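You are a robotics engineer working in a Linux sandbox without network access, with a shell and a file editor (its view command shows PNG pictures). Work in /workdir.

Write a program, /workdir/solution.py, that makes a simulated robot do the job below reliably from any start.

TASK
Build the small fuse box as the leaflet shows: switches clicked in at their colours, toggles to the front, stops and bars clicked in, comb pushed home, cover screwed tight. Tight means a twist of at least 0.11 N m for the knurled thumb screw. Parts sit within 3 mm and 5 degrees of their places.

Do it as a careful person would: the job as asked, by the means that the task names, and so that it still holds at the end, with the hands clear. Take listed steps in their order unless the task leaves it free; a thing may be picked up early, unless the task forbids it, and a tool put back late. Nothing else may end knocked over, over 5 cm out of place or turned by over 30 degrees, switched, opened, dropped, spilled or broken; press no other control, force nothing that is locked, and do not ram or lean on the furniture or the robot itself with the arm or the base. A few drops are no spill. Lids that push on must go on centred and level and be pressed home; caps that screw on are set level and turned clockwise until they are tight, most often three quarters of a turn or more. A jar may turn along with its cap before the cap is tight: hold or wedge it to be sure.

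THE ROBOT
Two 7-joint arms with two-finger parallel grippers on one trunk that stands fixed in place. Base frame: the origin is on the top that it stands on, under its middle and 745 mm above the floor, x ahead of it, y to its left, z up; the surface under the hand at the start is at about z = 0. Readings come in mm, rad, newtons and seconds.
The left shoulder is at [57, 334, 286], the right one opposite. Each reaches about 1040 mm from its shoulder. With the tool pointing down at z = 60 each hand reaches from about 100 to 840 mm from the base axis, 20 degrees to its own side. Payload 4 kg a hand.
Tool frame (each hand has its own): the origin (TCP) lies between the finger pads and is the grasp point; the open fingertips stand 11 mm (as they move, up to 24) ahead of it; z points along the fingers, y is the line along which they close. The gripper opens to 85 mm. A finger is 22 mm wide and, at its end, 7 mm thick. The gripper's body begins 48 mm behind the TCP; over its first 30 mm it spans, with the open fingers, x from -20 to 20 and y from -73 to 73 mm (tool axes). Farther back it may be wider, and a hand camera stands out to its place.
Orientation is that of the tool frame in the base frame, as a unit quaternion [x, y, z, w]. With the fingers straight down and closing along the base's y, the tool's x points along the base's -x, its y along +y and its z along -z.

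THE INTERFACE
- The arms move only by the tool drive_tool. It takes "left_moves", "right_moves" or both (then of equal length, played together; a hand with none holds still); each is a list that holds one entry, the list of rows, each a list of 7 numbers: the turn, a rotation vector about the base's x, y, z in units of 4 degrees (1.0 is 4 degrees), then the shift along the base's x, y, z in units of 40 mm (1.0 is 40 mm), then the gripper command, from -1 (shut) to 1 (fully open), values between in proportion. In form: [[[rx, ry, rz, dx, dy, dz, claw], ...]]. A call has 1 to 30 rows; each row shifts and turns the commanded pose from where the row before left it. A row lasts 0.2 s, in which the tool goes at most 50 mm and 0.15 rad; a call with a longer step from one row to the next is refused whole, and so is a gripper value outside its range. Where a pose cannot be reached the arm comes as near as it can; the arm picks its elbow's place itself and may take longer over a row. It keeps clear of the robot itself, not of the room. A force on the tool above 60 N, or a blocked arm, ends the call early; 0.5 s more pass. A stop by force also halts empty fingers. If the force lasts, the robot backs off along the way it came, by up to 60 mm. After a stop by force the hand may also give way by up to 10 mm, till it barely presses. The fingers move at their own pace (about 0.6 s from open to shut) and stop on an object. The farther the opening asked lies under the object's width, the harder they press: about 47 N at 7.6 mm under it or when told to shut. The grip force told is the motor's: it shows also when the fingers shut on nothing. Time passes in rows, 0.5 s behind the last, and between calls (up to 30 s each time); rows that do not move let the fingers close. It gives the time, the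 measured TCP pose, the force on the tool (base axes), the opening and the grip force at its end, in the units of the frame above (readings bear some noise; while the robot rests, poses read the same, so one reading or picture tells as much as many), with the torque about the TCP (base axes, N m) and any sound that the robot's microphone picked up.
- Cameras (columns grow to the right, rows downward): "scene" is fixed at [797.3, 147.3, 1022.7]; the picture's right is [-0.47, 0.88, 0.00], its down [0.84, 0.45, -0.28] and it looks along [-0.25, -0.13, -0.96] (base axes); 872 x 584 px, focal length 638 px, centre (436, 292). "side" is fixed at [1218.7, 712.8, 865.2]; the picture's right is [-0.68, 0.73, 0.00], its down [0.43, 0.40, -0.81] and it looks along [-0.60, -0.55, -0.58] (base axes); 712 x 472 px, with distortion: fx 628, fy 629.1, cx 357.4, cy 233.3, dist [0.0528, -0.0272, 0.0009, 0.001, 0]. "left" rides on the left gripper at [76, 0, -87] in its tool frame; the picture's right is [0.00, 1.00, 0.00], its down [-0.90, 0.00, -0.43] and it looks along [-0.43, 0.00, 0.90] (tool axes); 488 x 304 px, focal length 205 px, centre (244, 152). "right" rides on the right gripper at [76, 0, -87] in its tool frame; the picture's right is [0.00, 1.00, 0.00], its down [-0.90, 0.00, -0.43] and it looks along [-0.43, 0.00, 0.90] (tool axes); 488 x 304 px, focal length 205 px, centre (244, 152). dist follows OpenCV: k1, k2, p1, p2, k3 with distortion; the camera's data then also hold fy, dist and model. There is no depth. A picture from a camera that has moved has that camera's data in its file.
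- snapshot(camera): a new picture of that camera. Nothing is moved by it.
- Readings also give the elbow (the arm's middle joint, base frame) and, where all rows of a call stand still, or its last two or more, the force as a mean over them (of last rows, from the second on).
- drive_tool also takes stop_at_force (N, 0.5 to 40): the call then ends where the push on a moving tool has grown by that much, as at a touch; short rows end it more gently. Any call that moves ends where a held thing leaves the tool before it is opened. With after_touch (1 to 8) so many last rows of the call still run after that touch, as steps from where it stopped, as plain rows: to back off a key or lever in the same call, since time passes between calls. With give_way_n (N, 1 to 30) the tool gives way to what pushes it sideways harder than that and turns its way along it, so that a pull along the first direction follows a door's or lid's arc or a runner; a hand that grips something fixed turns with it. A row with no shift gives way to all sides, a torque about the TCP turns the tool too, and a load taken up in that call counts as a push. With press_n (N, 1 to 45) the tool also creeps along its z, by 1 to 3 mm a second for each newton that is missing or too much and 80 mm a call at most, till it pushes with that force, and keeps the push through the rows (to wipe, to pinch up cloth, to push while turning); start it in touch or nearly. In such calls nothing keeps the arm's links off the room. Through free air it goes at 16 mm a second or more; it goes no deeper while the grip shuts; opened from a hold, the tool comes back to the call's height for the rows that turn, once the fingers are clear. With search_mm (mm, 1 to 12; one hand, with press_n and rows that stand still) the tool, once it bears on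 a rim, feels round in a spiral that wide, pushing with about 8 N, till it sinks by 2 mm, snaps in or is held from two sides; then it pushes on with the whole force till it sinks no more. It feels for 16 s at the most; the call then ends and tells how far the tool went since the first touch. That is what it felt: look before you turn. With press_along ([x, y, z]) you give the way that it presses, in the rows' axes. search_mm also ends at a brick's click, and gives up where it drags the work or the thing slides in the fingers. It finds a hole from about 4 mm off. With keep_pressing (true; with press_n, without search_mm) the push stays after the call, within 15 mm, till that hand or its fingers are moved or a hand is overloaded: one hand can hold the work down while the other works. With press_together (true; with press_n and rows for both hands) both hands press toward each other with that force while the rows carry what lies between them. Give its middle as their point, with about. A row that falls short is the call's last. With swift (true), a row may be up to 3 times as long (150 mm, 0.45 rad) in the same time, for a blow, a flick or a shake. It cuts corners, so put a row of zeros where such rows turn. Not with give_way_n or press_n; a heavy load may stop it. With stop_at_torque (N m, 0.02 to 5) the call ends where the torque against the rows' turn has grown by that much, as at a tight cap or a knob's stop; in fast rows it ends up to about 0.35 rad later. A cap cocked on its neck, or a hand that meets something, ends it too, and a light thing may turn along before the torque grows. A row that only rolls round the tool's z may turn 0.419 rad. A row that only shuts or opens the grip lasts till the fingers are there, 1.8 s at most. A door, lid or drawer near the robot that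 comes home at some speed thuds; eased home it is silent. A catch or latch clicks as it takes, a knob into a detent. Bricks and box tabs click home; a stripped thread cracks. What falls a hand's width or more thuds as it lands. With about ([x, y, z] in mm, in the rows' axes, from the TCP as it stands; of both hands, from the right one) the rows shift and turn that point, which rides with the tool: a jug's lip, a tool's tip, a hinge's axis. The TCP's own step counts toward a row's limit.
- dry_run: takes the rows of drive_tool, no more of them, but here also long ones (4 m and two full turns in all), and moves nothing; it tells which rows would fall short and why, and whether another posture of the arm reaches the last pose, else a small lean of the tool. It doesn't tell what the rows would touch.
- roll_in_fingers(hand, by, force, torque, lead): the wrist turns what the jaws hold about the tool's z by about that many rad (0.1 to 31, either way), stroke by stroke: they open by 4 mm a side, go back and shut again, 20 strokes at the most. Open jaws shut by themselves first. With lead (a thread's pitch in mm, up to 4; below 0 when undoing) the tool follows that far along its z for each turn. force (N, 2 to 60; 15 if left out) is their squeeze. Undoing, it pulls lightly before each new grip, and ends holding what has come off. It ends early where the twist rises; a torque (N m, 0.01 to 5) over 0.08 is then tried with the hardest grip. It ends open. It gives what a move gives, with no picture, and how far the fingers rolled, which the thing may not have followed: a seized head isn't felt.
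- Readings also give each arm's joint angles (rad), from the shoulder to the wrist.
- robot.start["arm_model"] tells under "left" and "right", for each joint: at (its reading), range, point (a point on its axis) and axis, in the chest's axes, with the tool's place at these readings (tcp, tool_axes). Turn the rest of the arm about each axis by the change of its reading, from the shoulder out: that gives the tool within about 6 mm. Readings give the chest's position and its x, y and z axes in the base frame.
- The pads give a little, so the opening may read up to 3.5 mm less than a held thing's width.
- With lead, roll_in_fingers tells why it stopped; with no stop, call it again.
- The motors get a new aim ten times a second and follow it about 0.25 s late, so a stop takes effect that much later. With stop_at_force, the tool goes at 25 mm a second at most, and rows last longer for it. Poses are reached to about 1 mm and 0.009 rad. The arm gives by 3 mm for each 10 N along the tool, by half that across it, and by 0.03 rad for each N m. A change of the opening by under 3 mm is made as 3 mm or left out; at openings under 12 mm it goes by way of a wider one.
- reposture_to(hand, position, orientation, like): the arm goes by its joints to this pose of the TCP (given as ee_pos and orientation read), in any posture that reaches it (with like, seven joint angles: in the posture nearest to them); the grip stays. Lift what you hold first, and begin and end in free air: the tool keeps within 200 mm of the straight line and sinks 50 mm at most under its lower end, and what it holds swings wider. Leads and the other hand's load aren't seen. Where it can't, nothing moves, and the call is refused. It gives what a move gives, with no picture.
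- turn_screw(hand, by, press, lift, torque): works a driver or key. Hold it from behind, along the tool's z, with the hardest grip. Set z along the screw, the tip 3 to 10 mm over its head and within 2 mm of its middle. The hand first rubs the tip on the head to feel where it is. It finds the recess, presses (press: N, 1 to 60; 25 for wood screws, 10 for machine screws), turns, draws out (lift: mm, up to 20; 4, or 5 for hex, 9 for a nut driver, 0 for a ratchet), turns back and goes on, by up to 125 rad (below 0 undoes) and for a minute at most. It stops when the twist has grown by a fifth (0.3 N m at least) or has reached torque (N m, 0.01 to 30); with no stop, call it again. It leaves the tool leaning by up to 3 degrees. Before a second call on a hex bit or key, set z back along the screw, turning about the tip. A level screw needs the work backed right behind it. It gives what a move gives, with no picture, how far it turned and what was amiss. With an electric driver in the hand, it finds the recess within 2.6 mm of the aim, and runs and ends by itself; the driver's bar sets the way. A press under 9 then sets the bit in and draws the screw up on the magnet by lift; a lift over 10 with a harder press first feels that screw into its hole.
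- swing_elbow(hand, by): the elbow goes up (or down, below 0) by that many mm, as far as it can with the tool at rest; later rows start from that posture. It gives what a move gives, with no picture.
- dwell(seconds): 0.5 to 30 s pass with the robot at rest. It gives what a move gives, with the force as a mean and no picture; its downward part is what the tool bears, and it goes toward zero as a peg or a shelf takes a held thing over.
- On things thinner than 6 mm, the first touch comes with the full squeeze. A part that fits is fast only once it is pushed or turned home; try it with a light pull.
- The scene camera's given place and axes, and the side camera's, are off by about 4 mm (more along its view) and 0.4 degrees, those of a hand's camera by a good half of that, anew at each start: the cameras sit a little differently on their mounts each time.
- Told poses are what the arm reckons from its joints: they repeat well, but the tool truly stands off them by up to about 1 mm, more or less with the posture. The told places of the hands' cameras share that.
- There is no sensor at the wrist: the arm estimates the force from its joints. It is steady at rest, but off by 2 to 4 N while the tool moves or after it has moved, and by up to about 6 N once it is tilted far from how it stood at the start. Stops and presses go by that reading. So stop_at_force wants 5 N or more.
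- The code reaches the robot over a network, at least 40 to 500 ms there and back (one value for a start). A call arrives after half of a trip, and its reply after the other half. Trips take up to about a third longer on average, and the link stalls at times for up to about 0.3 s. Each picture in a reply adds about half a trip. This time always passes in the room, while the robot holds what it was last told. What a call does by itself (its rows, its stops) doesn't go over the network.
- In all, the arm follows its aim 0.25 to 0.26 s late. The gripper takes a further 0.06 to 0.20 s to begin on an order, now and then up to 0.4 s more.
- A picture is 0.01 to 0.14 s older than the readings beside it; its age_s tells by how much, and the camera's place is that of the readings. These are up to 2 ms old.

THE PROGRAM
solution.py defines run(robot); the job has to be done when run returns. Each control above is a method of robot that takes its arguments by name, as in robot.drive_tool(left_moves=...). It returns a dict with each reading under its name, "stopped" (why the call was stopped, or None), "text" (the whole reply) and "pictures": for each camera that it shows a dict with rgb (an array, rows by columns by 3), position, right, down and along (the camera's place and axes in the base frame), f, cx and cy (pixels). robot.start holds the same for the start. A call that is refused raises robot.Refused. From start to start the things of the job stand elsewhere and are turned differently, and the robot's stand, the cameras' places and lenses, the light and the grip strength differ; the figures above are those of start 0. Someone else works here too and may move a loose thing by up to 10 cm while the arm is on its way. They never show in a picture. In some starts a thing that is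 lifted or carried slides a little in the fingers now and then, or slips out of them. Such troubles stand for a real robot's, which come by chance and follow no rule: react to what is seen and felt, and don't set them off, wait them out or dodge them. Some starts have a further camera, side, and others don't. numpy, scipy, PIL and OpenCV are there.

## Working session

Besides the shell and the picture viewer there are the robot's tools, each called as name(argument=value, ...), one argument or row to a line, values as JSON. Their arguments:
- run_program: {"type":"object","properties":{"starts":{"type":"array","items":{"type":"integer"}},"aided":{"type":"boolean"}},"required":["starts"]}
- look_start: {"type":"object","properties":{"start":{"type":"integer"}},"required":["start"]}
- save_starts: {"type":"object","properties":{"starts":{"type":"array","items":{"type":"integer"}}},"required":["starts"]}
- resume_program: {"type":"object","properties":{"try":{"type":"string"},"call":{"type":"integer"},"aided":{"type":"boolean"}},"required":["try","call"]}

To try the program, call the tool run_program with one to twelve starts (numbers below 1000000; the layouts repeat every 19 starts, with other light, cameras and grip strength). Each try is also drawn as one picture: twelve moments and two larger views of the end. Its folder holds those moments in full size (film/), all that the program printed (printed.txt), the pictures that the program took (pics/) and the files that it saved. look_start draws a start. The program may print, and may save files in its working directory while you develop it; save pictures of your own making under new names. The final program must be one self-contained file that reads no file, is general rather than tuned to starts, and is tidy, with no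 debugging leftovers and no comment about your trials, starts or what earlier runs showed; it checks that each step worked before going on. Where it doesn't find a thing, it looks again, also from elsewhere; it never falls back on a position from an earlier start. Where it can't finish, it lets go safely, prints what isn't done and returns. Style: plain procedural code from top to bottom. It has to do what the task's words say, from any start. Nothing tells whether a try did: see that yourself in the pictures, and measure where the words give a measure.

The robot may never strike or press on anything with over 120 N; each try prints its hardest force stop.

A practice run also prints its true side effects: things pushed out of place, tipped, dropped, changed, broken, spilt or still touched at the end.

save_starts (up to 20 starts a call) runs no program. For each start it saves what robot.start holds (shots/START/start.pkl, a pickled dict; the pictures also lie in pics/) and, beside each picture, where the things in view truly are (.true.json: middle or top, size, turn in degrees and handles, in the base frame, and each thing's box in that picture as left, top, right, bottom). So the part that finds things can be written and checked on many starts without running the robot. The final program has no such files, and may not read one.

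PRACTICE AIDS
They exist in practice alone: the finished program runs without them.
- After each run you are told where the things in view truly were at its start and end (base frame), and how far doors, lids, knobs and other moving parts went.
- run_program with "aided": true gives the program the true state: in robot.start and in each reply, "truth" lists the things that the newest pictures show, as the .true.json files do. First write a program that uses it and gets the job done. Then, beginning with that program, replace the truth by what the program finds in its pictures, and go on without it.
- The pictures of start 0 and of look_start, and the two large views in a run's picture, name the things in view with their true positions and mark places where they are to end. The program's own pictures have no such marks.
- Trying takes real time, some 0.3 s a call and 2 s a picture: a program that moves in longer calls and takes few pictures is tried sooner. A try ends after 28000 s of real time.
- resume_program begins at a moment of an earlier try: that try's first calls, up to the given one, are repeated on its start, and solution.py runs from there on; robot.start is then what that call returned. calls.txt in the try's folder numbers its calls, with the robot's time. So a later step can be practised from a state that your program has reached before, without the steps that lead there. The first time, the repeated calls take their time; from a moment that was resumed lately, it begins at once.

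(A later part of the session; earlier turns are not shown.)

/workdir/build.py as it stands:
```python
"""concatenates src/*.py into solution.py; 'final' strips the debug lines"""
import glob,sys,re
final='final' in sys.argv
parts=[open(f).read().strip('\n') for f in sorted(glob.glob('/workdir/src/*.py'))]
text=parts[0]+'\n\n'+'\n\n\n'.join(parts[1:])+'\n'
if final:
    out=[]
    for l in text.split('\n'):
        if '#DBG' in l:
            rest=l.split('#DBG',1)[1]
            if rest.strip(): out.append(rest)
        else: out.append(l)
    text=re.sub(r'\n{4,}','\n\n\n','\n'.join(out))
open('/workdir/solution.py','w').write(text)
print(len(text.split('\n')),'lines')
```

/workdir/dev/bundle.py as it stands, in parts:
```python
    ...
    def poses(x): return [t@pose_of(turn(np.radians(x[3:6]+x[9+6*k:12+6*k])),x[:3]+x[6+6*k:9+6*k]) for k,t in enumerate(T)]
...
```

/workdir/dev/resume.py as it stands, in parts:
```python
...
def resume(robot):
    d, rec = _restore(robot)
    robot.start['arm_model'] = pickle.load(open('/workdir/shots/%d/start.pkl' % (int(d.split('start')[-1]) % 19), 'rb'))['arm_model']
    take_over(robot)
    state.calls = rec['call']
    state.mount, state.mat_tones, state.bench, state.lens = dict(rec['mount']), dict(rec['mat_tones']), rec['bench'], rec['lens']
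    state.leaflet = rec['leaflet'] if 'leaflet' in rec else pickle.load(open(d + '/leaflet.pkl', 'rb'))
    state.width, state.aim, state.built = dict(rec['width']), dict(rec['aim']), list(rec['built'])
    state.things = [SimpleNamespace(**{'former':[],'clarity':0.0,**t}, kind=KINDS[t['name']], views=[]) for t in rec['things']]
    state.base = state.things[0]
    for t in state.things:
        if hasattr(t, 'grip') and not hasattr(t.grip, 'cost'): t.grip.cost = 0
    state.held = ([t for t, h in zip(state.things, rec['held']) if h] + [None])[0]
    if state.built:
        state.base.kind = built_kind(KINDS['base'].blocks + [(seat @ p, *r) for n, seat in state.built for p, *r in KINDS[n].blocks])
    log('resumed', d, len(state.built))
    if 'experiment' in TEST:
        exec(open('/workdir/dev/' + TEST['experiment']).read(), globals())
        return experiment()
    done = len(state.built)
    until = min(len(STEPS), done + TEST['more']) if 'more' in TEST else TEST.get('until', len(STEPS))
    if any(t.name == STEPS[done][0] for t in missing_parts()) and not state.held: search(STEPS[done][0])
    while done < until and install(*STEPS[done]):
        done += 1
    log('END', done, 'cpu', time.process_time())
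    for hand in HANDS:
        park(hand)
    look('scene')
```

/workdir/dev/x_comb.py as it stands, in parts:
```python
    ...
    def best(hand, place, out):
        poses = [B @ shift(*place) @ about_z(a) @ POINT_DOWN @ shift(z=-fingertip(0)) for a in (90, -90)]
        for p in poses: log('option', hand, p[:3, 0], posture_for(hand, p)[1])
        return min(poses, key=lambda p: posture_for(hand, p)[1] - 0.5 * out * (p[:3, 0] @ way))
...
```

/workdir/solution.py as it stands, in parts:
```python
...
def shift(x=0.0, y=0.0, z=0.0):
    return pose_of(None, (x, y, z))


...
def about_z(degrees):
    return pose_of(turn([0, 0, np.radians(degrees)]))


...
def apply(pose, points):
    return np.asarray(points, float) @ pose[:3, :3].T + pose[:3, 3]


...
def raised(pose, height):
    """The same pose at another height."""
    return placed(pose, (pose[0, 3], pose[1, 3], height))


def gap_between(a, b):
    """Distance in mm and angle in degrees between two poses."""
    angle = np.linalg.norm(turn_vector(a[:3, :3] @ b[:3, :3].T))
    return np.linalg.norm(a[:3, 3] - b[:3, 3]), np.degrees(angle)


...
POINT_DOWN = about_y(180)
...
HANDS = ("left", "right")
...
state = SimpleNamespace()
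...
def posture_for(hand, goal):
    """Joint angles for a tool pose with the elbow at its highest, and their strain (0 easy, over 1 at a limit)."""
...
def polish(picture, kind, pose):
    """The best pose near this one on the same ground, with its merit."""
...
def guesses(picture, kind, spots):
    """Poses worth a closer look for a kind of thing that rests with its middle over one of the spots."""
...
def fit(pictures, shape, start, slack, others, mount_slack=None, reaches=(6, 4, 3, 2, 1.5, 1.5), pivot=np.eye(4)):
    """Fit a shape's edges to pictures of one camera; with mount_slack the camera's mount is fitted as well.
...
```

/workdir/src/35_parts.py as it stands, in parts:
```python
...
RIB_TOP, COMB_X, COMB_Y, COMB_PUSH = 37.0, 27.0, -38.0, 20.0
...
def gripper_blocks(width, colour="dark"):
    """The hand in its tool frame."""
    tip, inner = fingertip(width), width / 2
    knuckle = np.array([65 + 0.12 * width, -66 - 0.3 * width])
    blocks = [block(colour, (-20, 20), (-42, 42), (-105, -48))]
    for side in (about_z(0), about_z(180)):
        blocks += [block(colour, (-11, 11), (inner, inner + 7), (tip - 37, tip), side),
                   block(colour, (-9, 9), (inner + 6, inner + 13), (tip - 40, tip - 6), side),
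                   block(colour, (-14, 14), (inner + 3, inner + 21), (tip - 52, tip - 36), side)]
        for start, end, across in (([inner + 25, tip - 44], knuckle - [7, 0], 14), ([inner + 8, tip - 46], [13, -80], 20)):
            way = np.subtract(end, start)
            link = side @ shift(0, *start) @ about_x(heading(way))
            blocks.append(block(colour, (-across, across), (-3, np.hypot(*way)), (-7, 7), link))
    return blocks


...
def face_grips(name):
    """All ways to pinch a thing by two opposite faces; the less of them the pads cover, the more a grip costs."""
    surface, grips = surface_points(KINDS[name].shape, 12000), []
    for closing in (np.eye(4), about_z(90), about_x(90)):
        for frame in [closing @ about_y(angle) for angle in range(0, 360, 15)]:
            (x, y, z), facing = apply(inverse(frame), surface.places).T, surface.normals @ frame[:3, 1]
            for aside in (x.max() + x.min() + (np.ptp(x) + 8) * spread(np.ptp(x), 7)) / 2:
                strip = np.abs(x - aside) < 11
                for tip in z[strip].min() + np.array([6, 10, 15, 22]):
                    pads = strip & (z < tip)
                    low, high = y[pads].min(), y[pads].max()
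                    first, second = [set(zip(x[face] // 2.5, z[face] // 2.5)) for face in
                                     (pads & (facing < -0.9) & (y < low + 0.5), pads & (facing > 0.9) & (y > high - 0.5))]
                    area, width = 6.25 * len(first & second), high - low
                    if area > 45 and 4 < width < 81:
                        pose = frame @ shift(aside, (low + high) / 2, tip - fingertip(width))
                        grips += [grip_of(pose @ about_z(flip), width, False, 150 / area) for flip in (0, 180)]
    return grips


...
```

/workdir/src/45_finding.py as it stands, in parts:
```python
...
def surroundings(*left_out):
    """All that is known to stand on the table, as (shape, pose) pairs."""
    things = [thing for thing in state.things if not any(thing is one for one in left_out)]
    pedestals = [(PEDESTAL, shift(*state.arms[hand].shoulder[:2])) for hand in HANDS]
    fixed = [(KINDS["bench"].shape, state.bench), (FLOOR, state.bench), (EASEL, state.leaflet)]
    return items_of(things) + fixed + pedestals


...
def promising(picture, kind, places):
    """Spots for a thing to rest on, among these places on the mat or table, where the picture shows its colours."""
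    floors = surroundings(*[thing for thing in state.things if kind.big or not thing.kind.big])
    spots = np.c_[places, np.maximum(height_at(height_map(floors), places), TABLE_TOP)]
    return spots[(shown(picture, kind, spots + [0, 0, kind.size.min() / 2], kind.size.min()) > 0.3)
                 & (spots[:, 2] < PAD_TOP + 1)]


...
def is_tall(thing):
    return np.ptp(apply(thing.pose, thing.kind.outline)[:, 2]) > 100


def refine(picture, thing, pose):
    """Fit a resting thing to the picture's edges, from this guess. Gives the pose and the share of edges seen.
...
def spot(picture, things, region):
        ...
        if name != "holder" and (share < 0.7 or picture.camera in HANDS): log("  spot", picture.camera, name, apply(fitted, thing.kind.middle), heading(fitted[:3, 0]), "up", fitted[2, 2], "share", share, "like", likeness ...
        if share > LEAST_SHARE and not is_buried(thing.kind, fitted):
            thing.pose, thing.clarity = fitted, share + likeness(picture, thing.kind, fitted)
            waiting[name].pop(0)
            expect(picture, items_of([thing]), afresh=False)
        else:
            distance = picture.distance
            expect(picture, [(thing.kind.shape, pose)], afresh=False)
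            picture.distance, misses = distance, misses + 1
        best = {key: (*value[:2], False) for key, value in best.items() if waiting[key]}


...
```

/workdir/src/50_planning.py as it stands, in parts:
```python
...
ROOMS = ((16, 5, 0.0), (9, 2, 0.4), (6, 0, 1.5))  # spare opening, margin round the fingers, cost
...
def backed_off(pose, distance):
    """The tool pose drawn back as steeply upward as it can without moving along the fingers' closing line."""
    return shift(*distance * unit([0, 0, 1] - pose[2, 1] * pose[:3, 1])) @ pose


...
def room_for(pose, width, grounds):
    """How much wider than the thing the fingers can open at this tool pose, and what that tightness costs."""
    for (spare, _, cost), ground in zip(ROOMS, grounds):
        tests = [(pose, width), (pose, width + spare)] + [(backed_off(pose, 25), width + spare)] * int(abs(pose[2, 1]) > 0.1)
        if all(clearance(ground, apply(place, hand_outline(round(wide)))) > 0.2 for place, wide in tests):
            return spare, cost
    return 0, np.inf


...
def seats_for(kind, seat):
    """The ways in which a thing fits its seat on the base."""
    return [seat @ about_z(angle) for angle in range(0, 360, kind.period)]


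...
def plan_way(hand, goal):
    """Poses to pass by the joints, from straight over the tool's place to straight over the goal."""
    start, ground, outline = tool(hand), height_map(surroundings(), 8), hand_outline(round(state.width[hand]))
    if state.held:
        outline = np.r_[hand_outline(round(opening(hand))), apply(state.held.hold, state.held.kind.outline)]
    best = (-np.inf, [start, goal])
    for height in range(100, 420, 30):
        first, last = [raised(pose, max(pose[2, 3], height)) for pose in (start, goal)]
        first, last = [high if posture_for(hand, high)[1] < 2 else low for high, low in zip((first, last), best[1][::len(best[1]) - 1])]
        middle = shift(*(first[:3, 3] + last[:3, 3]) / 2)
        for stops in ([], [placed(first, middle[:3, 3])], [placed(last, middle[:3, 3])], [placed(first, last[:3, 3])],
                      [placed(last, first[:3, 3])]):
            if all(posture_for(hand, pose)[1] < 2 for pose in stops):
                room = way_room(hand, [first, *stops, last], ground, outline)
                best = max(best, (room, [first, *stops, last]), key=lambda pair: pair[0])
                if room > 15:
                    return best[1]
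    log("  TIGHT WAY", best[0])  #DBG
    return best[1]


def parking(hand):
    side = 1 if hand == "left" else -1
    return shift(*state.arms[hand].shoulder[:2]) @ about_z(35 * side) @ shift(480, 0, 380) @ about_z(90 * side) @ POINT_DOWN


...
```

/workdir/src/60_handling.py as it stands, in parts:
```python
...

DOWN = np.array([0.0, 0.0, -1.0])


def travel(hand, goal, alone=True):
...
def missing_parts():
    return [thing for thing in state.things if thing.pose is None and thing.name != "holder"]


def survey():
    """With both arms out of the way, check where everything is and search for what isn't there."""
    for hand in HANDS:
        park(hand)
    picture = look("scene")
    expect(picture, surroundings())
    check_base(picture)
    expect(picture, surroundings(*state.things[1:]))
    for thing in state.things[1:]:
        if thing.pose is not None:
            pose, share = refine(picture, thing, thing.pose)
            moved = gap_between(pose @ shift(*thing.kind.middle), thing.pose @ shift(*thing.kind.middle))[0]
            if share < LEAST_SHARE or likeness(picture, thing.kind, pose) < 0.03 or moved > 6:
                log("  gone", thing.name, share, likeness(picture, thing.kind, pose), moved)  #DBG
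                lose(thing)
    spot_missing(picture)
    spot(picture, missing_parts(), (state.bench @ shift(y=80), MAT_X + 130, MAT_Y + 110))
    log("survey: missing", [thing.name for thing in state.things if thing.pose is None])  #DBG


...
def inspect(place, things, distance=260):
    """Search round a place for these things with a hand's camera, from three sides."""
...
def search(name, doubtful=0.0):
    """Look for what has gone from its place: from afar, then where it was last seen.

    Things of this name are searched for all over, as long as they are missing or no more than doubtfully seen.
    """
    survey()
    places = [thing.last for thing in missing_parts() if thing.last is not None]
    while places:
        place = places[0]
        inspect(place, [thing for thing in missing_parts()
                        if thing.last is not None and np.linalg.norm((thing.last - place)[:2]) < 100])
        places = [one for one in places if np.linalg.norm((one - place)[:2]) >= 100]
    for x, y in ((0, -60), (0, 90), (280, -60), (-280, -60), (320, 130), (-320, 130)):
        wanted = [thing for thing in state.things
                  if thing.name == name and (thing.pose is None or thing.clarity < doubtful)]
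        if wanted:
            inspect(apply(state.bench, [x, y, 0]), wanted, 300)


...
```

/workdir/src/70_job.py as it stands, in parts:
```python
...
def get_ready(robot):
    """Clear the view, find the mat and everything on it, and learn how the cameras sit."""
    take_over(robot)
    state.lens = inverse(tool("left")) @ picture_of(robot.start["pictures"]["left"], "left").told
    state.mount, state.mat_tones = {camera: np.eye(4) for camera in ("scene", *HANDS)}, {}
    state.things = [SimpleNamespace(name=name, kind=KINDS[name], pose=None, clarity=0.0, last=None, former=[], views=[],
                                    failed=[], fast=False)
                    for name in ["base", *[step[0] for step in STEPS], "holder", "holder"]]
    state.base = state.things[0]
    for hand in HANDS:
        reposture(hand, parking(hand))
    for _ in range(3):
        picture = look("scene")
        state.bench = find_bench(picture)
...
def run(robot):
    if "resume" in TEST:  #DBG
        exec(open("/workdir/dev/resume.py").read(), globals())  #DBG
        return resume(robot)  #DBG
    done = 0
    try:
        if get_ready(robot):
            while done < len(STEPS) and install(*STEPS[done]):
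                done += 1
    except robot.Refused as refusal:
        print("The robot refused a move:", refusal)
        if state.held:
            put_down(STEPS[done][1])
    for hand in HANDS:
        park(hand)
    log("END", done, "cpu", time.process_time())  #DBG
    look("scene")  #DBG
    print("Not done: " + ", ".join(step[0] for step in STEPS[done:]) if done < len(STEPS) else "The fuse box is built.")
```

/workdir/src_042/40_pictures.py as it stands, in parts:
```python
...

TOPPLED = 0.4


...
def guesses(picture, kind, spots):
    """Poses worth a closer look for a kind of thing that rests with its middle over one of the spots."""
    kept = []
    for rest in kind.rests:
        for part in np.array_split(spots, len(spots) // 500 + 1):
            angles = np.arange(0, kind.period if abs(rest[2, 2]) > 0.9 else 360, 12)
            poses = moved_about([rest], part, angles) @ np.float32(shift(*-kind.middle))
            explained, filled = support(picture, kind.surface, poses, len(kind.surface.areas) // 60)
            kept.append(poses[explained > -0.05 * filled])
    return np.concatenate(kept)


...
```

```bash
cd /workdir; ls runs | tail -3; grep -v "tumbled\|  rests\|  base\|  stroke" runs/044_start72/log.txt | cut -c1-150 | head -110
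```

```text
042_start58
043_start72
044_start72
[774 1398] resumed /workdir/runs/043_start72 12
[779 1408]   spot scene comb [397.3,-572.3,70.8] 152.48 up 0.00 share 0.33 like 0.34
[779 1408]   spot scene comb [429.6,-527.5,70.8] 155.37 up 0.00 share 0.34 like 0.21
[779 1408] survey: missing ['comb', 'holder']
[793 1447] inspect [388.8,-73.,37.5] ['comb'] 3
[793 1447] ===== comb cpu 16.01 MB 237
[793 1447]   face grips 2776 0 inf
[793 1447] no plan 1
[809 1485] inspect [392.8,-74.4,45.9] ['comb'] 3
[824 1534] inspect [392.8,-74.4,45.9] ['comb'] 3
[824 1534]   face grips 2776 0 inf
[824 1534] no plan 1
[824 1534] drag None
[835 1569] inspect [393.,-72.7,46.] ['comb'] 3
[835 1569]   face grips 2776 0 inf
[835 1569] no plan 1
[840 1592]   spot scene comb [398.7,-568.7,70.8] 150.75 up 0.00 share 0.37 like 0.33
[840 1592]   spot scene comb [429.7,-527.4,70.8] -27.58 up -0.00 share 0.33 like 0.20
[840 1592] survey: missing ['comb', 'holder']
[856 1632] inspect [392.3,-71.4,49.] ['comb'] 3
[872 1674] inspect [512.3,-58.6,5.] ['comb'] 3
[886 1711] inspect [362.3,-59.2,5.] ['comb'] 3
[902 1758] inspect [511.,221.4,5.] ['comb'] 3
[919 1807] inspect [513.5,-338.6,5.] ['comb'] 3
[937 1851] inspect [320.8,260.6,5.] ['comb'] 3
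[954 1897] inspect [323.7,-379.4,5.] ['comb'] 3
[954 1897]   face grips 2776 0 inf
[954 1897] no plan 1
[966 1939] inspect [387.7,-56.4,47.8] ['comb'] 3
[966 1939]   face grips 2776 0 inf
[966 1939] no plan 1
[966 1939] drag None
[980 1984] inspect [387.4,-55.7,47.6] ['comb'] 3
[980 1984]   face grips 2776 0 inf
[980 1984] no plan 1
[984 2006]   spot scene comb [395.4,-576.,70.8] 147.86 up 0.00 share 0.39 like 0.34
[984 2006]   spot scene comb [430.6,-527.8,70.8] 152.26 up 0.00 share 0.33 like 0.20
[984 2006] survey: missing ['comb', 'holder']
[1000 2046] inspect [388.2,-69.,37.3] ['comb'] 3
[1012 2084] inspect [512.3,-58.6,5.] ['comb'] 3
[1028 2121] inspect [362.3,-59.2,5.] ['comb'] 3
[1046 2168] inspect [511.,221.4,5.] ['comb'] 3
[1062 2215] inspect [513.5,-338.6,5.] ['comb'] 3
[1078 2257] inspect [320.8,260.6,5.] ['comb'] 3
[1096 2305] inspect [323.7,-379.4,5.] ['comb'] 3
[1096 2305]   face grips 2776 0 inf
[1096 2305] no plan 1
[1108 2342] inspect [400.2,-577.3,1.1] ['comb'] 3
[1108 2342]   face grips 2776 863 10.55
[1108 2342] plan right cost 10.55 grip 13.90 False tool [379.5,-595.9,150.6] -125.18 lean 30.00
[1113 2364]   askew [395.3,-573.8,16.4] share 0.96
[1113 2364]   face grips 2776 863 10.30
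[1113 2364] plan right cost 10.30 grip 13.90 False tool [379.8,-595.7,150.6] -125.29 lean 30.00
[1119 2378]   near [0.1,1.1,-0.] 0.98 share 0.60 wide 29.90
[1124 2384]   gripped 14.00 F [1.5,-0.2,1.5] err [0.1,0.4,-0.6]
[1126 2387]   hold [-12.7,-0.2,19.] [0.1,15.4,-0.1] share 0.69 firm 0.24 px 20.65 SLID w 14.00
[1126 2387] put down at [434.,224.,74.8] -34.51 z row [1.,-0.,0.] tool z [77.9,0.3,-45.]
[1134 2415] plan left cost 5.56 grip 11.80 False tool [457.3,253.6,203.6] 90.26 lean 60.00
[1143 2435]   askew [464.2,224.7,74.8] share 0.13
[1143 2435]   spot left comb [433.9,176.7,74.8] -170.48 up 0.00 share 0.62 like 0.15
[1143 2435] plan left cost 4.91 grip 11.80 False tool [434.4,205.6,203.7] 100.06 lean 60.00
[1146 2440]   askew [433.4,177.3,74.8] share 0.19
[1146 2440]   spot left comb [503.5,61.5,22.5] -72.16 up -0.00 share 0.49 like 0.12
[1160 2473] inspect [433.4,177.3,74.8] ['comb'] 3
[1173 2510] inspect [433.4,177.3,74.8] ['comb'] 3
[1173 2510]   face grips 2776 250 11.26
[1173 2510] plan left cost 11.26 grip 11.70 False tool [363.3,247.5,152.5] 1.79 lean 45.00
[1178 2530]   askew [362.1,243.3,16.] share 0.88
[1178 2530]   face grips 2776 244 10.77
[1178 2530] plan left cost 10.77 grip 11.70 False tool [362.4,249.,152.5] 1.33 lean 44.99
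[1184 2546]   near [-0.4,0.3,0.1] 0.26 share 0.90 wide 27.70
[1189 2552]   gripped 12.00 F [1.,-0.6,0.7] err [-0.6,-0.3,0.1]
[1191 2555]   hold [-0.4,-0.6,-0.4] [-0.1,0.1,0.] share 0.83 firm 0.66 px 0.98  w 12.00
[1191 2555] put down at [448.,146.,74.8] -34.51 z row [1.,0.,0.] tool z [-44.8,-45.2,-63.6]
[1199 2580] plan left cost 5.16 grip 11.80 False tool [438.,127.3,205.6] -134.74 lean 52.00
[1205 2592]   askew [450.3,147.,74.8] share 0.88
[1205 2592] plan left cost 4.67 grip 11.80 False tool [438.7,128.4,205.6] -136.54 lean 52.01
[1211 2602]   near [-0.5,-0.,0.] 0.32 share 0.95 wide 27.80
[1216 2608]   gripped 12.00 F [-1.1,-3.6,0.4] err [-0.4,1.,0.]
[1218 2611]   hold [-0.1,0.1,-0.] [0.3,-0.1,-0.5] share 0.92 firm 0.75 px 0.15  w 12.00
[1218 2611] put down at [498.,195.,15.9] -134.74 z row [0.,-0.,1.] tool z [39.,39.4,-70.9]
[1225 2636] plan left cost 0.63 grip 11.80 True tool [494.7,198.9,157.1] 45.26 lean 0.08
[1230 2643]   spot left comb [500.5,193.6,15.9] -133.74 up 1.00 share 0.91 like 0.44
[1230 2643] plan left cost 0.42 grip 11.80 True tool [496.5,197.4,157.1] 46.26 lean 0.08
[1236 2652]   near [0.1,0.4,-0.2] 0.52 share 0.72 wide 27.80
[1241 2658]   gripped 12.00 F [-0.1,-1.5,0.7] err [0.1,-0.3,0.4]
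[1243 2661]   hold [0.1,-0.9,0.3] [0.,-0.,-0.1] share 0.94 firm 0.77 px 0.31  w 12.00
[1248 2670]   hold [-0.5,-0.7,-0.1] [0.,0.,-0.1] share 0.88 firm 0.71 px 0.67  w 12.00
[1253 2679]   lined up [0.4,-0.2,0.3] 0.15
[1257 2683]   hold [-0.3,-0.7,0.] [0.,0.,-0.1] share 0.93 firm 0.76 px 0.38  w 12.00
[1260 2688]   comb lies [0.6,-20.9,0.] [-0.,-0.,-0.1] share 0.89
[1270 2710]   comb [-0.6,0.1,-0.5] [1.,-2.1,-1.4] []
[1274 2716]   comb lies [0.6,-0.,0.] [-0.,0.,0.1] share 0.98
[1275 2716]   sits [0.4,-0.,0.] 0.09 share 0.98
[1275 2716] END 13 cpu 314.84
```

```bash
cd /workdir; python - <<'EOF'
def sub(f,a,b,n=1):
    s=open('src/'+f).read()
    assert s.count(a)==1,(f,a,s.count(a))
    open('src/'+f,'w').write(s.replace(a,b))
sub('40_pictures.py','''    for rest in kind.rests:
        for part in np.array_split(spots''','''    for rest in [rest for rest in kind.rests if 2 * rest[2, 3] < TALL]:
        for part in np.array_split(spots''')
sub('40_pictures.py','''TOPPLED = 0.4
''','''TOPPLED = 0.4  # how much a guess counts that isn't upright
TALL = 100.0  # nothing stands higher than this unless it was set on end
''')
sub('45_finding.py','[:, 2]) > 100\n','[:, 2]) > TALL\n')
sub('45_finding.py','''            picture.distance, misses = distance, misses + 1
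''','''            picture.distance, misses = distance, misses + 1
            state.leads.append((name, apply(pose, thing.kind.middle)))
''')
sub('60_handling.py','''    survey()
    places = [thing.last for thing in missing_parts() if thing.last is not None]
''','''    state.leads = []
    survey()
    leads = [place for one, place in state.leads if one == name]
    places = [thing.last for thing in missing_parts() if thing.last is not None]
''')
sub('60_handling.py','''    for x, y in ((0, -60), (0, 90), (280, -60), (-280, -60), (320, 130), (-320, 130)):
''','''    for place in [*leads[:2], *apply(state.bench, np.array(LOOKOUTS) @ np.eye(2, 3))]:
''')
sub('60_handling.py','''            inspect(apply(state.bench, [x, y, 0]), wanted, 300)''','''            inspect(place, wanted, 300)''')
sub('60_handling.py','''DOWN = np.array([0.0, 0.0, -1.0])
''','''DOWN = np.array([0.0, 0.0, -1.0])
LOOKOUTS = [(0, -60), (0, 90), (300, -60), (-300, -60), (360, 130), (-360, 130)]
''')
sub('70_job.py','''    state.mount, state.mat_tones = {camera: np.eye(4) for camera in ("scene", *HANDS)}, {}
''','''    state.mount, state.mat_tones, state.leads = {camera: np.eye(4) for camera in ("scene", *HANDS)}, {}, []
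''')
s=open('dev/resume.py').read().replace("    state.calls = rec['call']\n","    state.calls, state.leads = rec['call'], []\n")
open('dev/resume.py','w').write(s)
EOF
grep -n "leads\|state.mount" dev/R.py | head; python build.py final; awk 'length>120{print FNR": "$0}' solution.py
```

```text
12:            sc=[r for r in out if r['camera']=='scene'];p=restore(sc[0]);state.mount['scene']=out[-1]['mount']['scene'];state.bench=out[-1]['bench']
23:    state.mount,state.mat_tones,state.bench,state.lens=dict(rec['mount']),dict(rec['mat_tones']),rec['bench'],rec['lens']
2119 lines
569:         for start, end, across in (([inner + 25, tip - 44], knuckle - [7, 0], 14), ([inner + 8, tip - 46], [13, -80], 20)):
625:                                      (pads & (facing < -0.9) & (y < low + 0.5), pads & (facing > 0.9) & (y > high - 0.5))]
1096:         poses[name], best[name] = guesses(picture, thing.kind, promising(picture, thing.kind, places)), (np.inf, None, False)
1323:         tests = [(pose, width), (pose, width + spare)] + [(backed_off(pose, 25), width + spare)] * int(abs(pose[2, 1]) > 0.1)
1512:         first, last = [high if posture_for(hand, high)[1] < 2 else low for high, low in zip((first, last), best[1][::len(best[1]) - 1])]
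1526:     return shift(*state.arms[hand].shoulder[:2]) @ about_z(35 * side) @ shift(480, 0, 380) @ about_z(90 * side) @ POINT_DOWN
1667:     pose, share = fit(pictures, base.kind.shape, polish(pictures[0], base.kind, base.pose)[1], [6, 6, 0.05, 0.01, 0.01, 3],
1769:     """Bring the held thing down to this gap over its seat, so far aside along the rail. Gives the way it fits, or None."""
1840:     return any((np.abs((pose - way)[:3] @ np.r_[thing.kind.middle, 1]) < leeway).all() and gap_between(pose, way)[1] < angle
1915:     fits = [refine(picture, comb, state.base.pose @ shift(COMB_X, COMB_Y - short, RIB_TOP)) for short in range(0, 28, 4)]
1961:     """Turn the screw between the open fingers clockwise, stroke by stroke, till they slip on it. False if they never do."""
2016:     """Fetch a thing of this name, by way of the mat where it needs another grip, bring it into its seat and finish it."""
2096:             fit([picture], state.base.kind.shape, state.base.pose, np.full(6, 1e-3), [], [4] * 3 + [0.2] * 3, (3, 2, 1.5))
```

```bash
cd /workdir; python - <<'EOF'
def sub(f,a,b,n=1):
    s=open('src/'+f).read()
    assert s.count(a)==1,(f,a,s.count(a))
    open('src/'+f,'w').write(s.replace(a,b))
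sub('35_parts.py','''    knuckle = np.array([65 + 0.12 * width, -66 - 0.3 * width])
''','''    links = [([inner + 25, tip - 44], [58 + 0.12 * width, -66 - 0.3 * width], 14),
             ([inner + 8, tip - 46], [13, -80], 20)]
''')
sub('35_parts.py','''in (([inner + 25, tip - 44], knuckle - [7, 0], 14), ([inner + 8, tip - 46], [13, -80], 20)):''','''in links:''')
sub('35_parts.py','''                    first, second = [set(zip(x[face] // 2.5, z[face] // 2.5)) for face in
                                     (pads & (facing < -0.9) & (y < low + 0.5), pads & (facing > 0.9) & (y > high - 0.5))]
''','''                    faces = pads & (facing < -0.9) & (y < low + 0.5), pads & (facing > 0.9) & (y > high - 0.5)
                    first, second = [set(zip(x[face] // 2.5, z[face] // 2.5)) for face in faces]
''')
sub('45_finding.py','''        poses[name], best[name] = guesses(picture, thing.kind, promising(picture, thing.kind, places)), (np.inf, None, False)
''','''        poses[name] = guesses(picture, thing.kind, promising(picture, thing.kind, places))
        best[name] = np.inf, None, False
''')
sub('50_planning.py','''    for (spare, _, cost), ground in zip(ROOMS, grounds):
        tests = [(pose, width), (pose, width + spare)] + [(backed_off(pose, 25), width + spare)] * int(abs(pose[2, 1]) > 0.1)
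''','''    way_in = [pose, backed_off(pose, 25)] if abs(pose[2, 1]) > 0.1 else [pose]
    for (spare, _, cost), ground in zip(ROOMS, grounds):
        tests = [(pose, width), *[(place, width + spare) for place in way_in]]
''')
sub('50_planning.py','''        first, last = [raised(pose, max(pose[2, 3], height)) for pose in (start, goal)]
        first, last = [high if posture_for(hand, high)[1] < 2 else low for high, low in zip((first, last), best[1][::len(best[1]) - 1])]
''','''        highs, lows = [raised(pose, max(pose[2, 3], height)) for pose in (start, goal)], [best[1][0], best[1][-1]]
        first, last = [high if posture_for(hand, high)[1] < 2 else low for high, low in zip(highs, lows)]
''')
sub('50_planning.py','''    side = 1 if hand == "left" else -1
    return shift(*state.arms[hand].shoulder[:2]) @ about_z(35 * side) @ shift(480, 0, 380) @ about_z(90 * side) @ POINT_DOWN
''','''    side, foot = 1 if hand == "left" else -1, shift(*state.arms[hand].shoulder[:2])
    return foot @ about_z(35 * side) @ shift(480, 0, 380) @ about_z(90 * side) @ POINT_DOWN
''')
sub('60_handling.py','''    pose, share = fit(pictures, base.kind.shape, polish(pictures[0], base.kind, base.pose)[1], [6, 6, 0.05, 0.01, 0.01, 3],
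                      surroundings(base), [2.5] * 3 + [0.3] * 3, (12, 9, 6, 4, 3, 2, 1.5, 1.5))
''','''    guess = polish(pictures[0], base.kind, base.pose)[1]
    pose, share = fit(pictures, base.kind.shape, guess, [6, 6, 0.05, 0.01, 0.01, 3], surroundings(base),
                      [2.5] * 3 + [0.3] * 3, (12, 9, 6, 4, 3, 2, 1.5, 1.5))
''')
sub('65_fasten.py','''    """Bring the held thing down to this gap over its seat, so far aside along the rail. Gives the way it fits, or None."""''','''    """Bring the held thing to this gap over its seat, so far aside along the rail. Gives the way it fits, or None."""''')
sub('65_fasten.py','''    return any((np.abs((pose - way)[:3] @ np.r_[thing.kind.middle, 1]) < leeway).all() and gap_between(pose, way)[1] < angle
               for way in seats_for(thing.kind, seat))''','''    return any((np.abs((pose - way)[:3] @ np.r_[thing.kind.middle, 1]) < leeway).all()
               and gap_between(pose, way)[1] < angle for way in seats_for(thing.kind, seat))''')
sub('65_fasten.py','''    fits = [refine(picture, comb, state.base.pose @ shift(COMB_X, COMB_Y - short, RIB_TOP)) for short in range(0, 28, 4)]
    comb.pose, share = max(fits, key=lambda pair: pair[1])
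''','''    places = [state.base.pose @ shift(COMB_X, COMB_Y - short, RIB_TOP) for short in range(0, 28, 4)]
    comb.pose, share = max((refine(picture, comb, place) for place in places), key=lambda pair: pair[1])
''')
sub('65_fasten.py','''    """Turn the screw between the open fingers clockwise, stroke by stroke, till they slip on it. False if they never do."""''','''    """Turn the screw between the fingers clockwise, stroke by stroke, till they slip on it. False if they never do."""''')
sub('65_fasten.py','''    """Fetch a thing of this name, by way of the mat where it needs another grip, bring it into its seat and finish it."""''','''    """Fetch a thing of this name (by way of the mat, if it needs another grip), bring it to its seat and finish it."""''')
sub('70_job.py','''            fit([picture], state.base.kind.shape, state.base.pose, np.full(6, 1e-3), [], [4] * 3 + [0.2] * 3, (3, 2, 1.5))
''','''            fit([picture], state.base.kind.shape, state.base.pose, [1e-3] * 6, [], [4] * 3 + [0.2] * 3, (3, 2, 1.5))
''')
s=open('dev/R.py').read().replace("    state.mount,state.mat_tones,state.bench,state.lens=","    state.leads=[]\n    state.mount,state.mat_tones,state.bench,state.lens=")
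open('dev/R.py','w').write(s)
EOF
python build.py final; awk 'length>120{print FNR": "$0}' solution.py; grep -n "log(\|TEST\|CHANCE\|open(\|pickle\|state.calls\|state.built" solution.py; python - <<'EOF'
import ast,sys,symtable,builtins
sys.path.insert(0,'/workdir')
import solution
src=open('/workdir/solution.py').read()
top=symtable.symtable(src,'s','exec')
def walk(t):
    for s in t.get_symbols():
        if s.is_referenced() and s.is_global() and not hasattr(solution,s.get_name()) and not hasattr(builtins,s.get_name()): print('undefined',s.get_name(),t.get_name())
    for c in t.get_children(): walk(c)
walk(top); print('ok')
EOF
grep -n "reached" solution.py; sed -n 1,45p solution.py | tail -15
```

```text
2123 lines
755:    red, green, blue = np.moveaxis(np.log(rgb + 6), -1, 0)
undefined width top
undefined colour top
undefined matrix top
undefined x top
undefined end top
ok
1711:        reached = tool(hand)
1799:    """Push on in short steps, giving way to the sides, till something snaps or the force is reached."""
    "mask": (-0.8, -0.12, -0.15, 0.5, 0.08, 0.08),
}
COLOURS = list(PALETTE)
TONES = np.float32(list(PALETTE.values()))
TONES = np.float32([*TONES, *(TONES * [1, 0.8, 0.8, 1.1, 1, 1] - [0.48, 0, 0, 0, 0, 0])])
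MAT, TABLE, MASK = map(COLOURS.index, ("mat", "table", "mask"))


# ---------------------------------------------------------------- geometry

def turn(vector):
    """Rotation matrix of a rotation vector."""
    return cv2.Rodrigues(np.asarray(vector, float).reshape(3, 1))[0]
```

```bash
cd /workdir; sed -i 's/^        reached = tool(hand)$/        reached = tool(hand)  #DBG/' src/60_handling.py; echo '{}' > dev/test.txt; python build.py final; cp solution.py final_045.py; cp -r src src_045
```

```text
2122 lines
```

run_program(
  starts=[76,78,81,92],
)

```text
start 76: the program ran to its end; ended at 1540 s after 1048 calls; force stops 0; side effects: none; picture: runs/045_start76/film.png
truly, at the start (base frame, mm): fuse box base middle [453.0, -91.0, 46.0], turned 179.0 degrees; busbar comb middle [554.0, -395.0, 16.0], turned 90.0 degrees; fuse box cover middle [407.0, -350.0, 43.0], turned 90.0 degrees; main switch middle [467.0, 175.0, 46.0], turned 90.0 degrees; earth trip middle [467.0, 243.0, 46.0], turned 90.0 degrees; orange breaker middle [350.0, 115.0, 46.0], turned 90.0 degrees; yellow breaker middle [350.0, 165.0, 46.0], turned 90.0 degrees; yellow breaker middle [467.0, 115.0, 46.0], turned 90.0 degrees; orange breaker middle [350.0, 265.0, 46.0], turned 90.0 degrees; purple breaker middle [350.0, 215.0, 46.0], turned 90.0 degrees; purple breaker middle [350.0, 315.0, 46.0], turned 90.0 degrees; rail end stop middle [446.0, 315.0, 26.0], turned -180.0 degrees; rail end stop middle [488.0, 315.0, 26.0], turned 180.0 degrees; neutral bar middle [555.0, 155.0, 20.0], turned 90.0 degrees; earth bar middle [555.0, 270.0, 20.0], turned 90.0 degrees; knurled thumb screw middle [560.0, -285.0, 23.0], turned 90.0 degrees
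truly, at the end (base frame, mm): fuse box base middle [453.0, -90.0, 46.0], turned 179.0 degrees; busbar comb middle [427.0, -51.0, 56.0], turned 179.0 degrees; fuse box cover middle [454.0, -90.0, 67.0], turned 179.0 degrees; main switch middle [525.0, -97.0, 72.0], turned 179.0 degrees; earth trip middle [489.0, -96.0, 72.0], turned 179.0 degrees; orange breaker middle [462.0, -95.0, 72.0], turned 179.0 degrees; yellow breaker middle [444.0, -95.0, 72.0], turned 179.0 degrees; yellow breaker middle [426.0, -94.0, 72.0], turned 179.0 degrees; orange breaker middle [408.0, -94.0, 72.0], turned 179.0 degrees; purple breaker middle [390.0, -94.0, 72.0], turned 179.0 degrees; purple breaker middle [372.0, -93.0, 72.0], turned 179.0 degrees; rail end stop middle [359.0, -93.0, 52.0], turned 178.0 degrees; rail end stop middle [548.0, -97.0, 52.0], turned 179.0 degrees; neutral bar middle [501.0, -167.0, 44.0], turned 179.0 degrees; earth bar middle [401.0, -165.0, 44.0], turned 179.0 degrees; knurled thumb screw middle [566.0, -98.0, 85.0], turned 110.0 degrees
The fuse box is built.

start 78: the program ran to its end; ended at 1775 s after 1167 calls; force stops 0; side effects: none; picture: runs/045_start78/film.png
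truly, at the start (base frame, mm): fuse box base middle [497.0, -12.0, 46.0], turned 135.0 degrees; busbar comb middle [813.0, -170.0, 16.0], turned 135.0 degrees; fuse box cover middle [677.0, -242.0, 43.0], turned 135.0 degrees; main switch middle [348.0, 171.0, 46.0], turned 135.0 degrees; earth trip middle [314.0, 226.0, 27.0], turned 108.0 degrees; orange breaker middle [308.0, 46.0, 46.0], turned 135.0 degrees; yellow breaker middle [272.0, 81.0, 46.0], turned 135.0 degrees; yellow breaker middle [390.0, 129.0, 46.0], turned 135.0 degrees; orange breaker middle [201.0, 152.0, 46.0], turned 135.0 degrees; purple breaker middle [237.0, 117.0, 46.0], turned 135.0 degrees; purple breaker middle [166.0, 187.0, 46.0], turned 135.0 degrees; rail end stop middle [234.0, 255.0, 26.0], turned -135.0 degrees; rail end stop middle [264.0, 285.0, 26.0], turned -135.0 degrees; neutral bar middle [424.0, 219.0, 20.0], turned 135.0 degrees; earth bar middle [343.0, 301.0, 20.0], turned 135.0 degrees; knurled thumb screw middle [730.0, -101.0, 22.0], turned -170.0 degrees
truly, at the end (base frame, mm): fuse box base middle [498.0, -15.0, 46.0], turned 135.0 degrees; busbar comb middle [505.0, 32.0, 56.0], turned 135.0 degrees; fuse box cover middle [497.0, -14.0, 67.0], turned 135.0 degrees; main switch middle [545.0, -69.0, 72.0], turned 135.0 degrees; earth trip middle [519.0, -44.0, 72.0], turned 135.0 degrees; orange breaker middle [500.0, -25.0, 72.0], turned 135.0 degrees; yellow breaker middle [488.0, -12.0, 72.0], turned 135.0 degrees; yellow breaker middle [475.0, 1.0, 72.0], turned 135.0 degrees; orange breaker middle [462.0, 14.0, 72.0], turned 135.0 degrees; purple breaker middle [450.0, 26.0, 72.0], turned 135.0 degrees; purple breaker middle [437.0, 39.0, 72.0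], turned 135.0 degrees; rail end stop middle [561.0, -85.0, 52.0], turned 134.0 degrees; rail end stop middle [427.0, 49.0, 52.0], turned -46.0 degrees; neutral bar middle [479.0, -104.0, 44.0], turned 135.0 degrees; earth bar middle [408.0, -33.0, 44.0], turned -45.0 degrees; knurled thumb screw middle [414.0, 62.0, 85.0], turned -42.0 degrees
The fuse box is built.

start 81: the program ran to its end; ended at 1689 s after 1103 calls; force stops 0; side effects: none; picture: runs/045_start81/film.png
truly, at the start (base frame, mm): fuse box base middle [483.0, -2.0, 46.0], turned 45.0 degrees; busbar comb middle [325.0, -318.0, 16.0], turned 45.0 degrees; fuse box cover middle [252.0, -182.0, 43.0], turned 45.0 degrees; main switch middle [666.0, 147.0, 46.0], turned 45.0 degrees; earth trip middle [714.0, 195.0, 46.0], turned 45.0 degrees; orange breaker middle [541.0, 187.0, 46.0], turned 45.0 degrees; yellow breaker middle [576.0, 223.0, 46.0], turned 45.0 degrees; yellow breaker middle [624.0, 105.0, 46.0], turned 45.0 degrees; orange breaker middle [647.0, 294.0, 46.0], turned 45.0 degrees; purple breaker middle [612.0, 258.0, 46.0], turned 45.0 degrees; purple breaker middle [682.0, 329.0, 46.0], turned 45.0 degrees; rail end stop middle [750.0, 261.0, 26.0], turned 135.0 degrees; rail end stop middle [780.0, 231.0, 26.0], turned 135.0 degrees; neutral bar middle [725.0, 59.0, 16.0], turned -90.0 degrees; earth bar middle [795.0, 152.0, 20.0], turned 45.0 degrees; knurled thumb screw middle [407.0, -244.0, 23.0], turned 45.0 degrees
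truly, at the end (base frame, mm): fuse box base middle [484.0, -4.0, 46.0], turned 45.0 degrees; busbar comb middle [530.0, -12.0, 56.0], turned 45.0 degrees; fuse box cover middle [484.0, -4.0, 67.0], turned 45.0 degrees; main switch middle [430.0, -51.0, 72.0], turned 45.0 degrees; earth trip middle [455.0, -25.0, 72.0], turned 45.0 degrees; orange breaker middle [474.0, -6.0, 72.0], turned 45.0 degrees; yellow breaker middle [487.0, 6.0, 72.0], turned 45.0 degrees; yellow breaker middle [500.0, 19.0, 72.0], turned 45.0 degrees; orange breaker middle [513.0, 32.0, 72.0], turned 45.0 degrees; purple breaker middle [525.0, 45.0, 72.0], turned 45.0 degrees; purple breaker middle [538.0, 57.0, 72.0], turned 45.0 degrees; rail end stop middle [414.0, -67.0, 52.0], turned -135.0 degrees; rail end stop middle [548.0, 67.0, 52.0], turned 45.0 degrees; neutral bar middle [395.0, 15.0, 44.0], turned 45.0 degrees; earth bar middle [466.0, 86.0, 44.0], turned 45.0 degrees; knurled thumb screw middle [401.0, -80.0, 85.0], turned 113.0 degrees
The fuse box is built.

start 92: the program ran to its end; ended at 1723 s after 1154 calls; force stops 0; side effects: none; picture: runs/045_start92/film.png
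truly, at the start (base frame, mm): fuse box base middle [461.0, 27.0, 46.0], turned 14.0 degrees; busbar comb middle [570.0, -275.0, 16.0], turned 55.0 degrees; fuse box cover middle [407.0, -250.0, 43.0], turned 90.0 degrees; main switch middle [467.0, 275.0, 46.0], turned 90.0 degrees; earth trip middle [467.0, 343.0, 46.0], turned 90.0 degrees; orange breaker middle [350.0, 215.0, 46.0], turned 90.0 degrees; yellow breaker middle [350.0, 265.0, 46.0], turned 90.0 degrees; yellow breaker middle [467.0, 215.0, 46.0], turned 90.0 degrees; orange breaker middle [350.0, 365.0, 46.0], turned 90.0 degrees; purple breaker middle [350.0, 315.0, 46.0], turned 90.0 degrees; purple breaker middle [350.0, 415.0, 46.0], turned 90.0 degrees; rail end stop middle [446.0, 415.0, 26.0], turned -180.0 degrees; rail end stop middle [488.0, 415.0, 26.0], turned -180.0 degrees; neutral bar middle [568.0, 246.0, 16.0], turned 55.0 degrees; earth bar middle [555.0, 370.0, 20.0], turned 90.0 degrees; knurled thumb screw middle [560.0, -185.0, 23.0], turned 90.0 degrees
truly, at the end (base frame, mm): fuse box base middle [461.0, 28.0, 46.0], turned 13.0 degrees; busbar comb middle [496.0, -3.0, 56.0], turned 13.0 degrees; fuse box cover middle [461.0, 27.0, 67.0], turned 13.0 degrees; main switch middle [390.0, 16.0, 72.0], turned 13.0 degrees; earth trip middle [425.0, 24.0, 72.0], turned 13.0 degrees; orange breaker middle [451.0, 30.0, 72.0], turned 13.0 degrees; yellow breaker middle [486.0, 39.0, 72.0], turned 13.0 degrees; yellow breaker middle [469.0, 34.0, 72.0], turned 14.0 degrees; orange breaker middle [504.0, 43.0, 72.0], turned 13.0 degrees; purple breaker middle [539.0, 51.0, 72.0], turned 14.0 degrees; purple breaker middle [521.0, 47.0, 72.0], turned 13.0 degrees; rail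 end stop middle [552.0, 54.0, 52.0], turned -166.0 degrees; rail end stop middle [368.0, 10.0, 52.0], turned -167.0 degrees; neutral bar middle [395.0, 90.0, 44.0], turned 13.0 degrees; earth bar middle [492.0, 113.0, 44.0], turned 13.0 degrees; knurled thumb screw middle [570.0, 59.0, 85.0], turned -73.0 degrees
The fuse box is built.
```

```bash
cd /workdir; ls runs | tail -5; cmp solution.py final_045.py && echo same; ls runs/045_start76 runs/045_start76/film | head -40
```

```text
044_start72
045_start76
045_start78
045_start81
045_start92
same
runs/045_start76:
calls.txt
film
film.png
pics
printed.txt
solution.py

runs/045_start76/film:
00_0s.png
01_50s.png
02_114s.png
03_165s.png
04_228s.png
05_357s.png
06_511s.png
07_782s.png
08_914s.png
09_1069s.png
10_1326s.png
11_1540s.png
```

View /workdir/runs/045_start78/film.png

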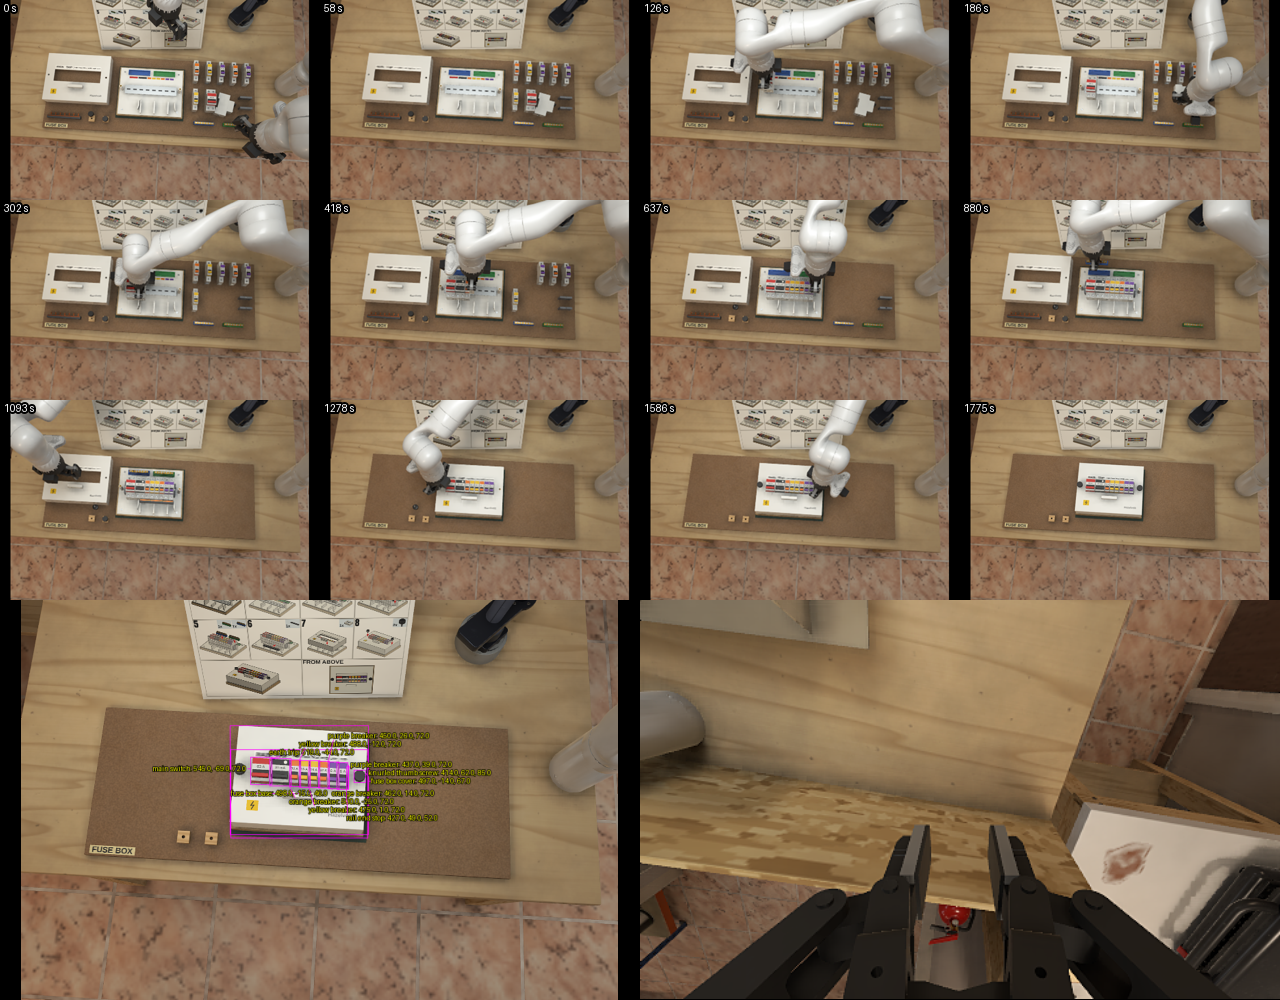

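```bash
cd /workdir; echo "{'drop_way':0.1,'drop_seat':0.04}" > dev/test.txt; python build.py
```

```text
2209 lines
```

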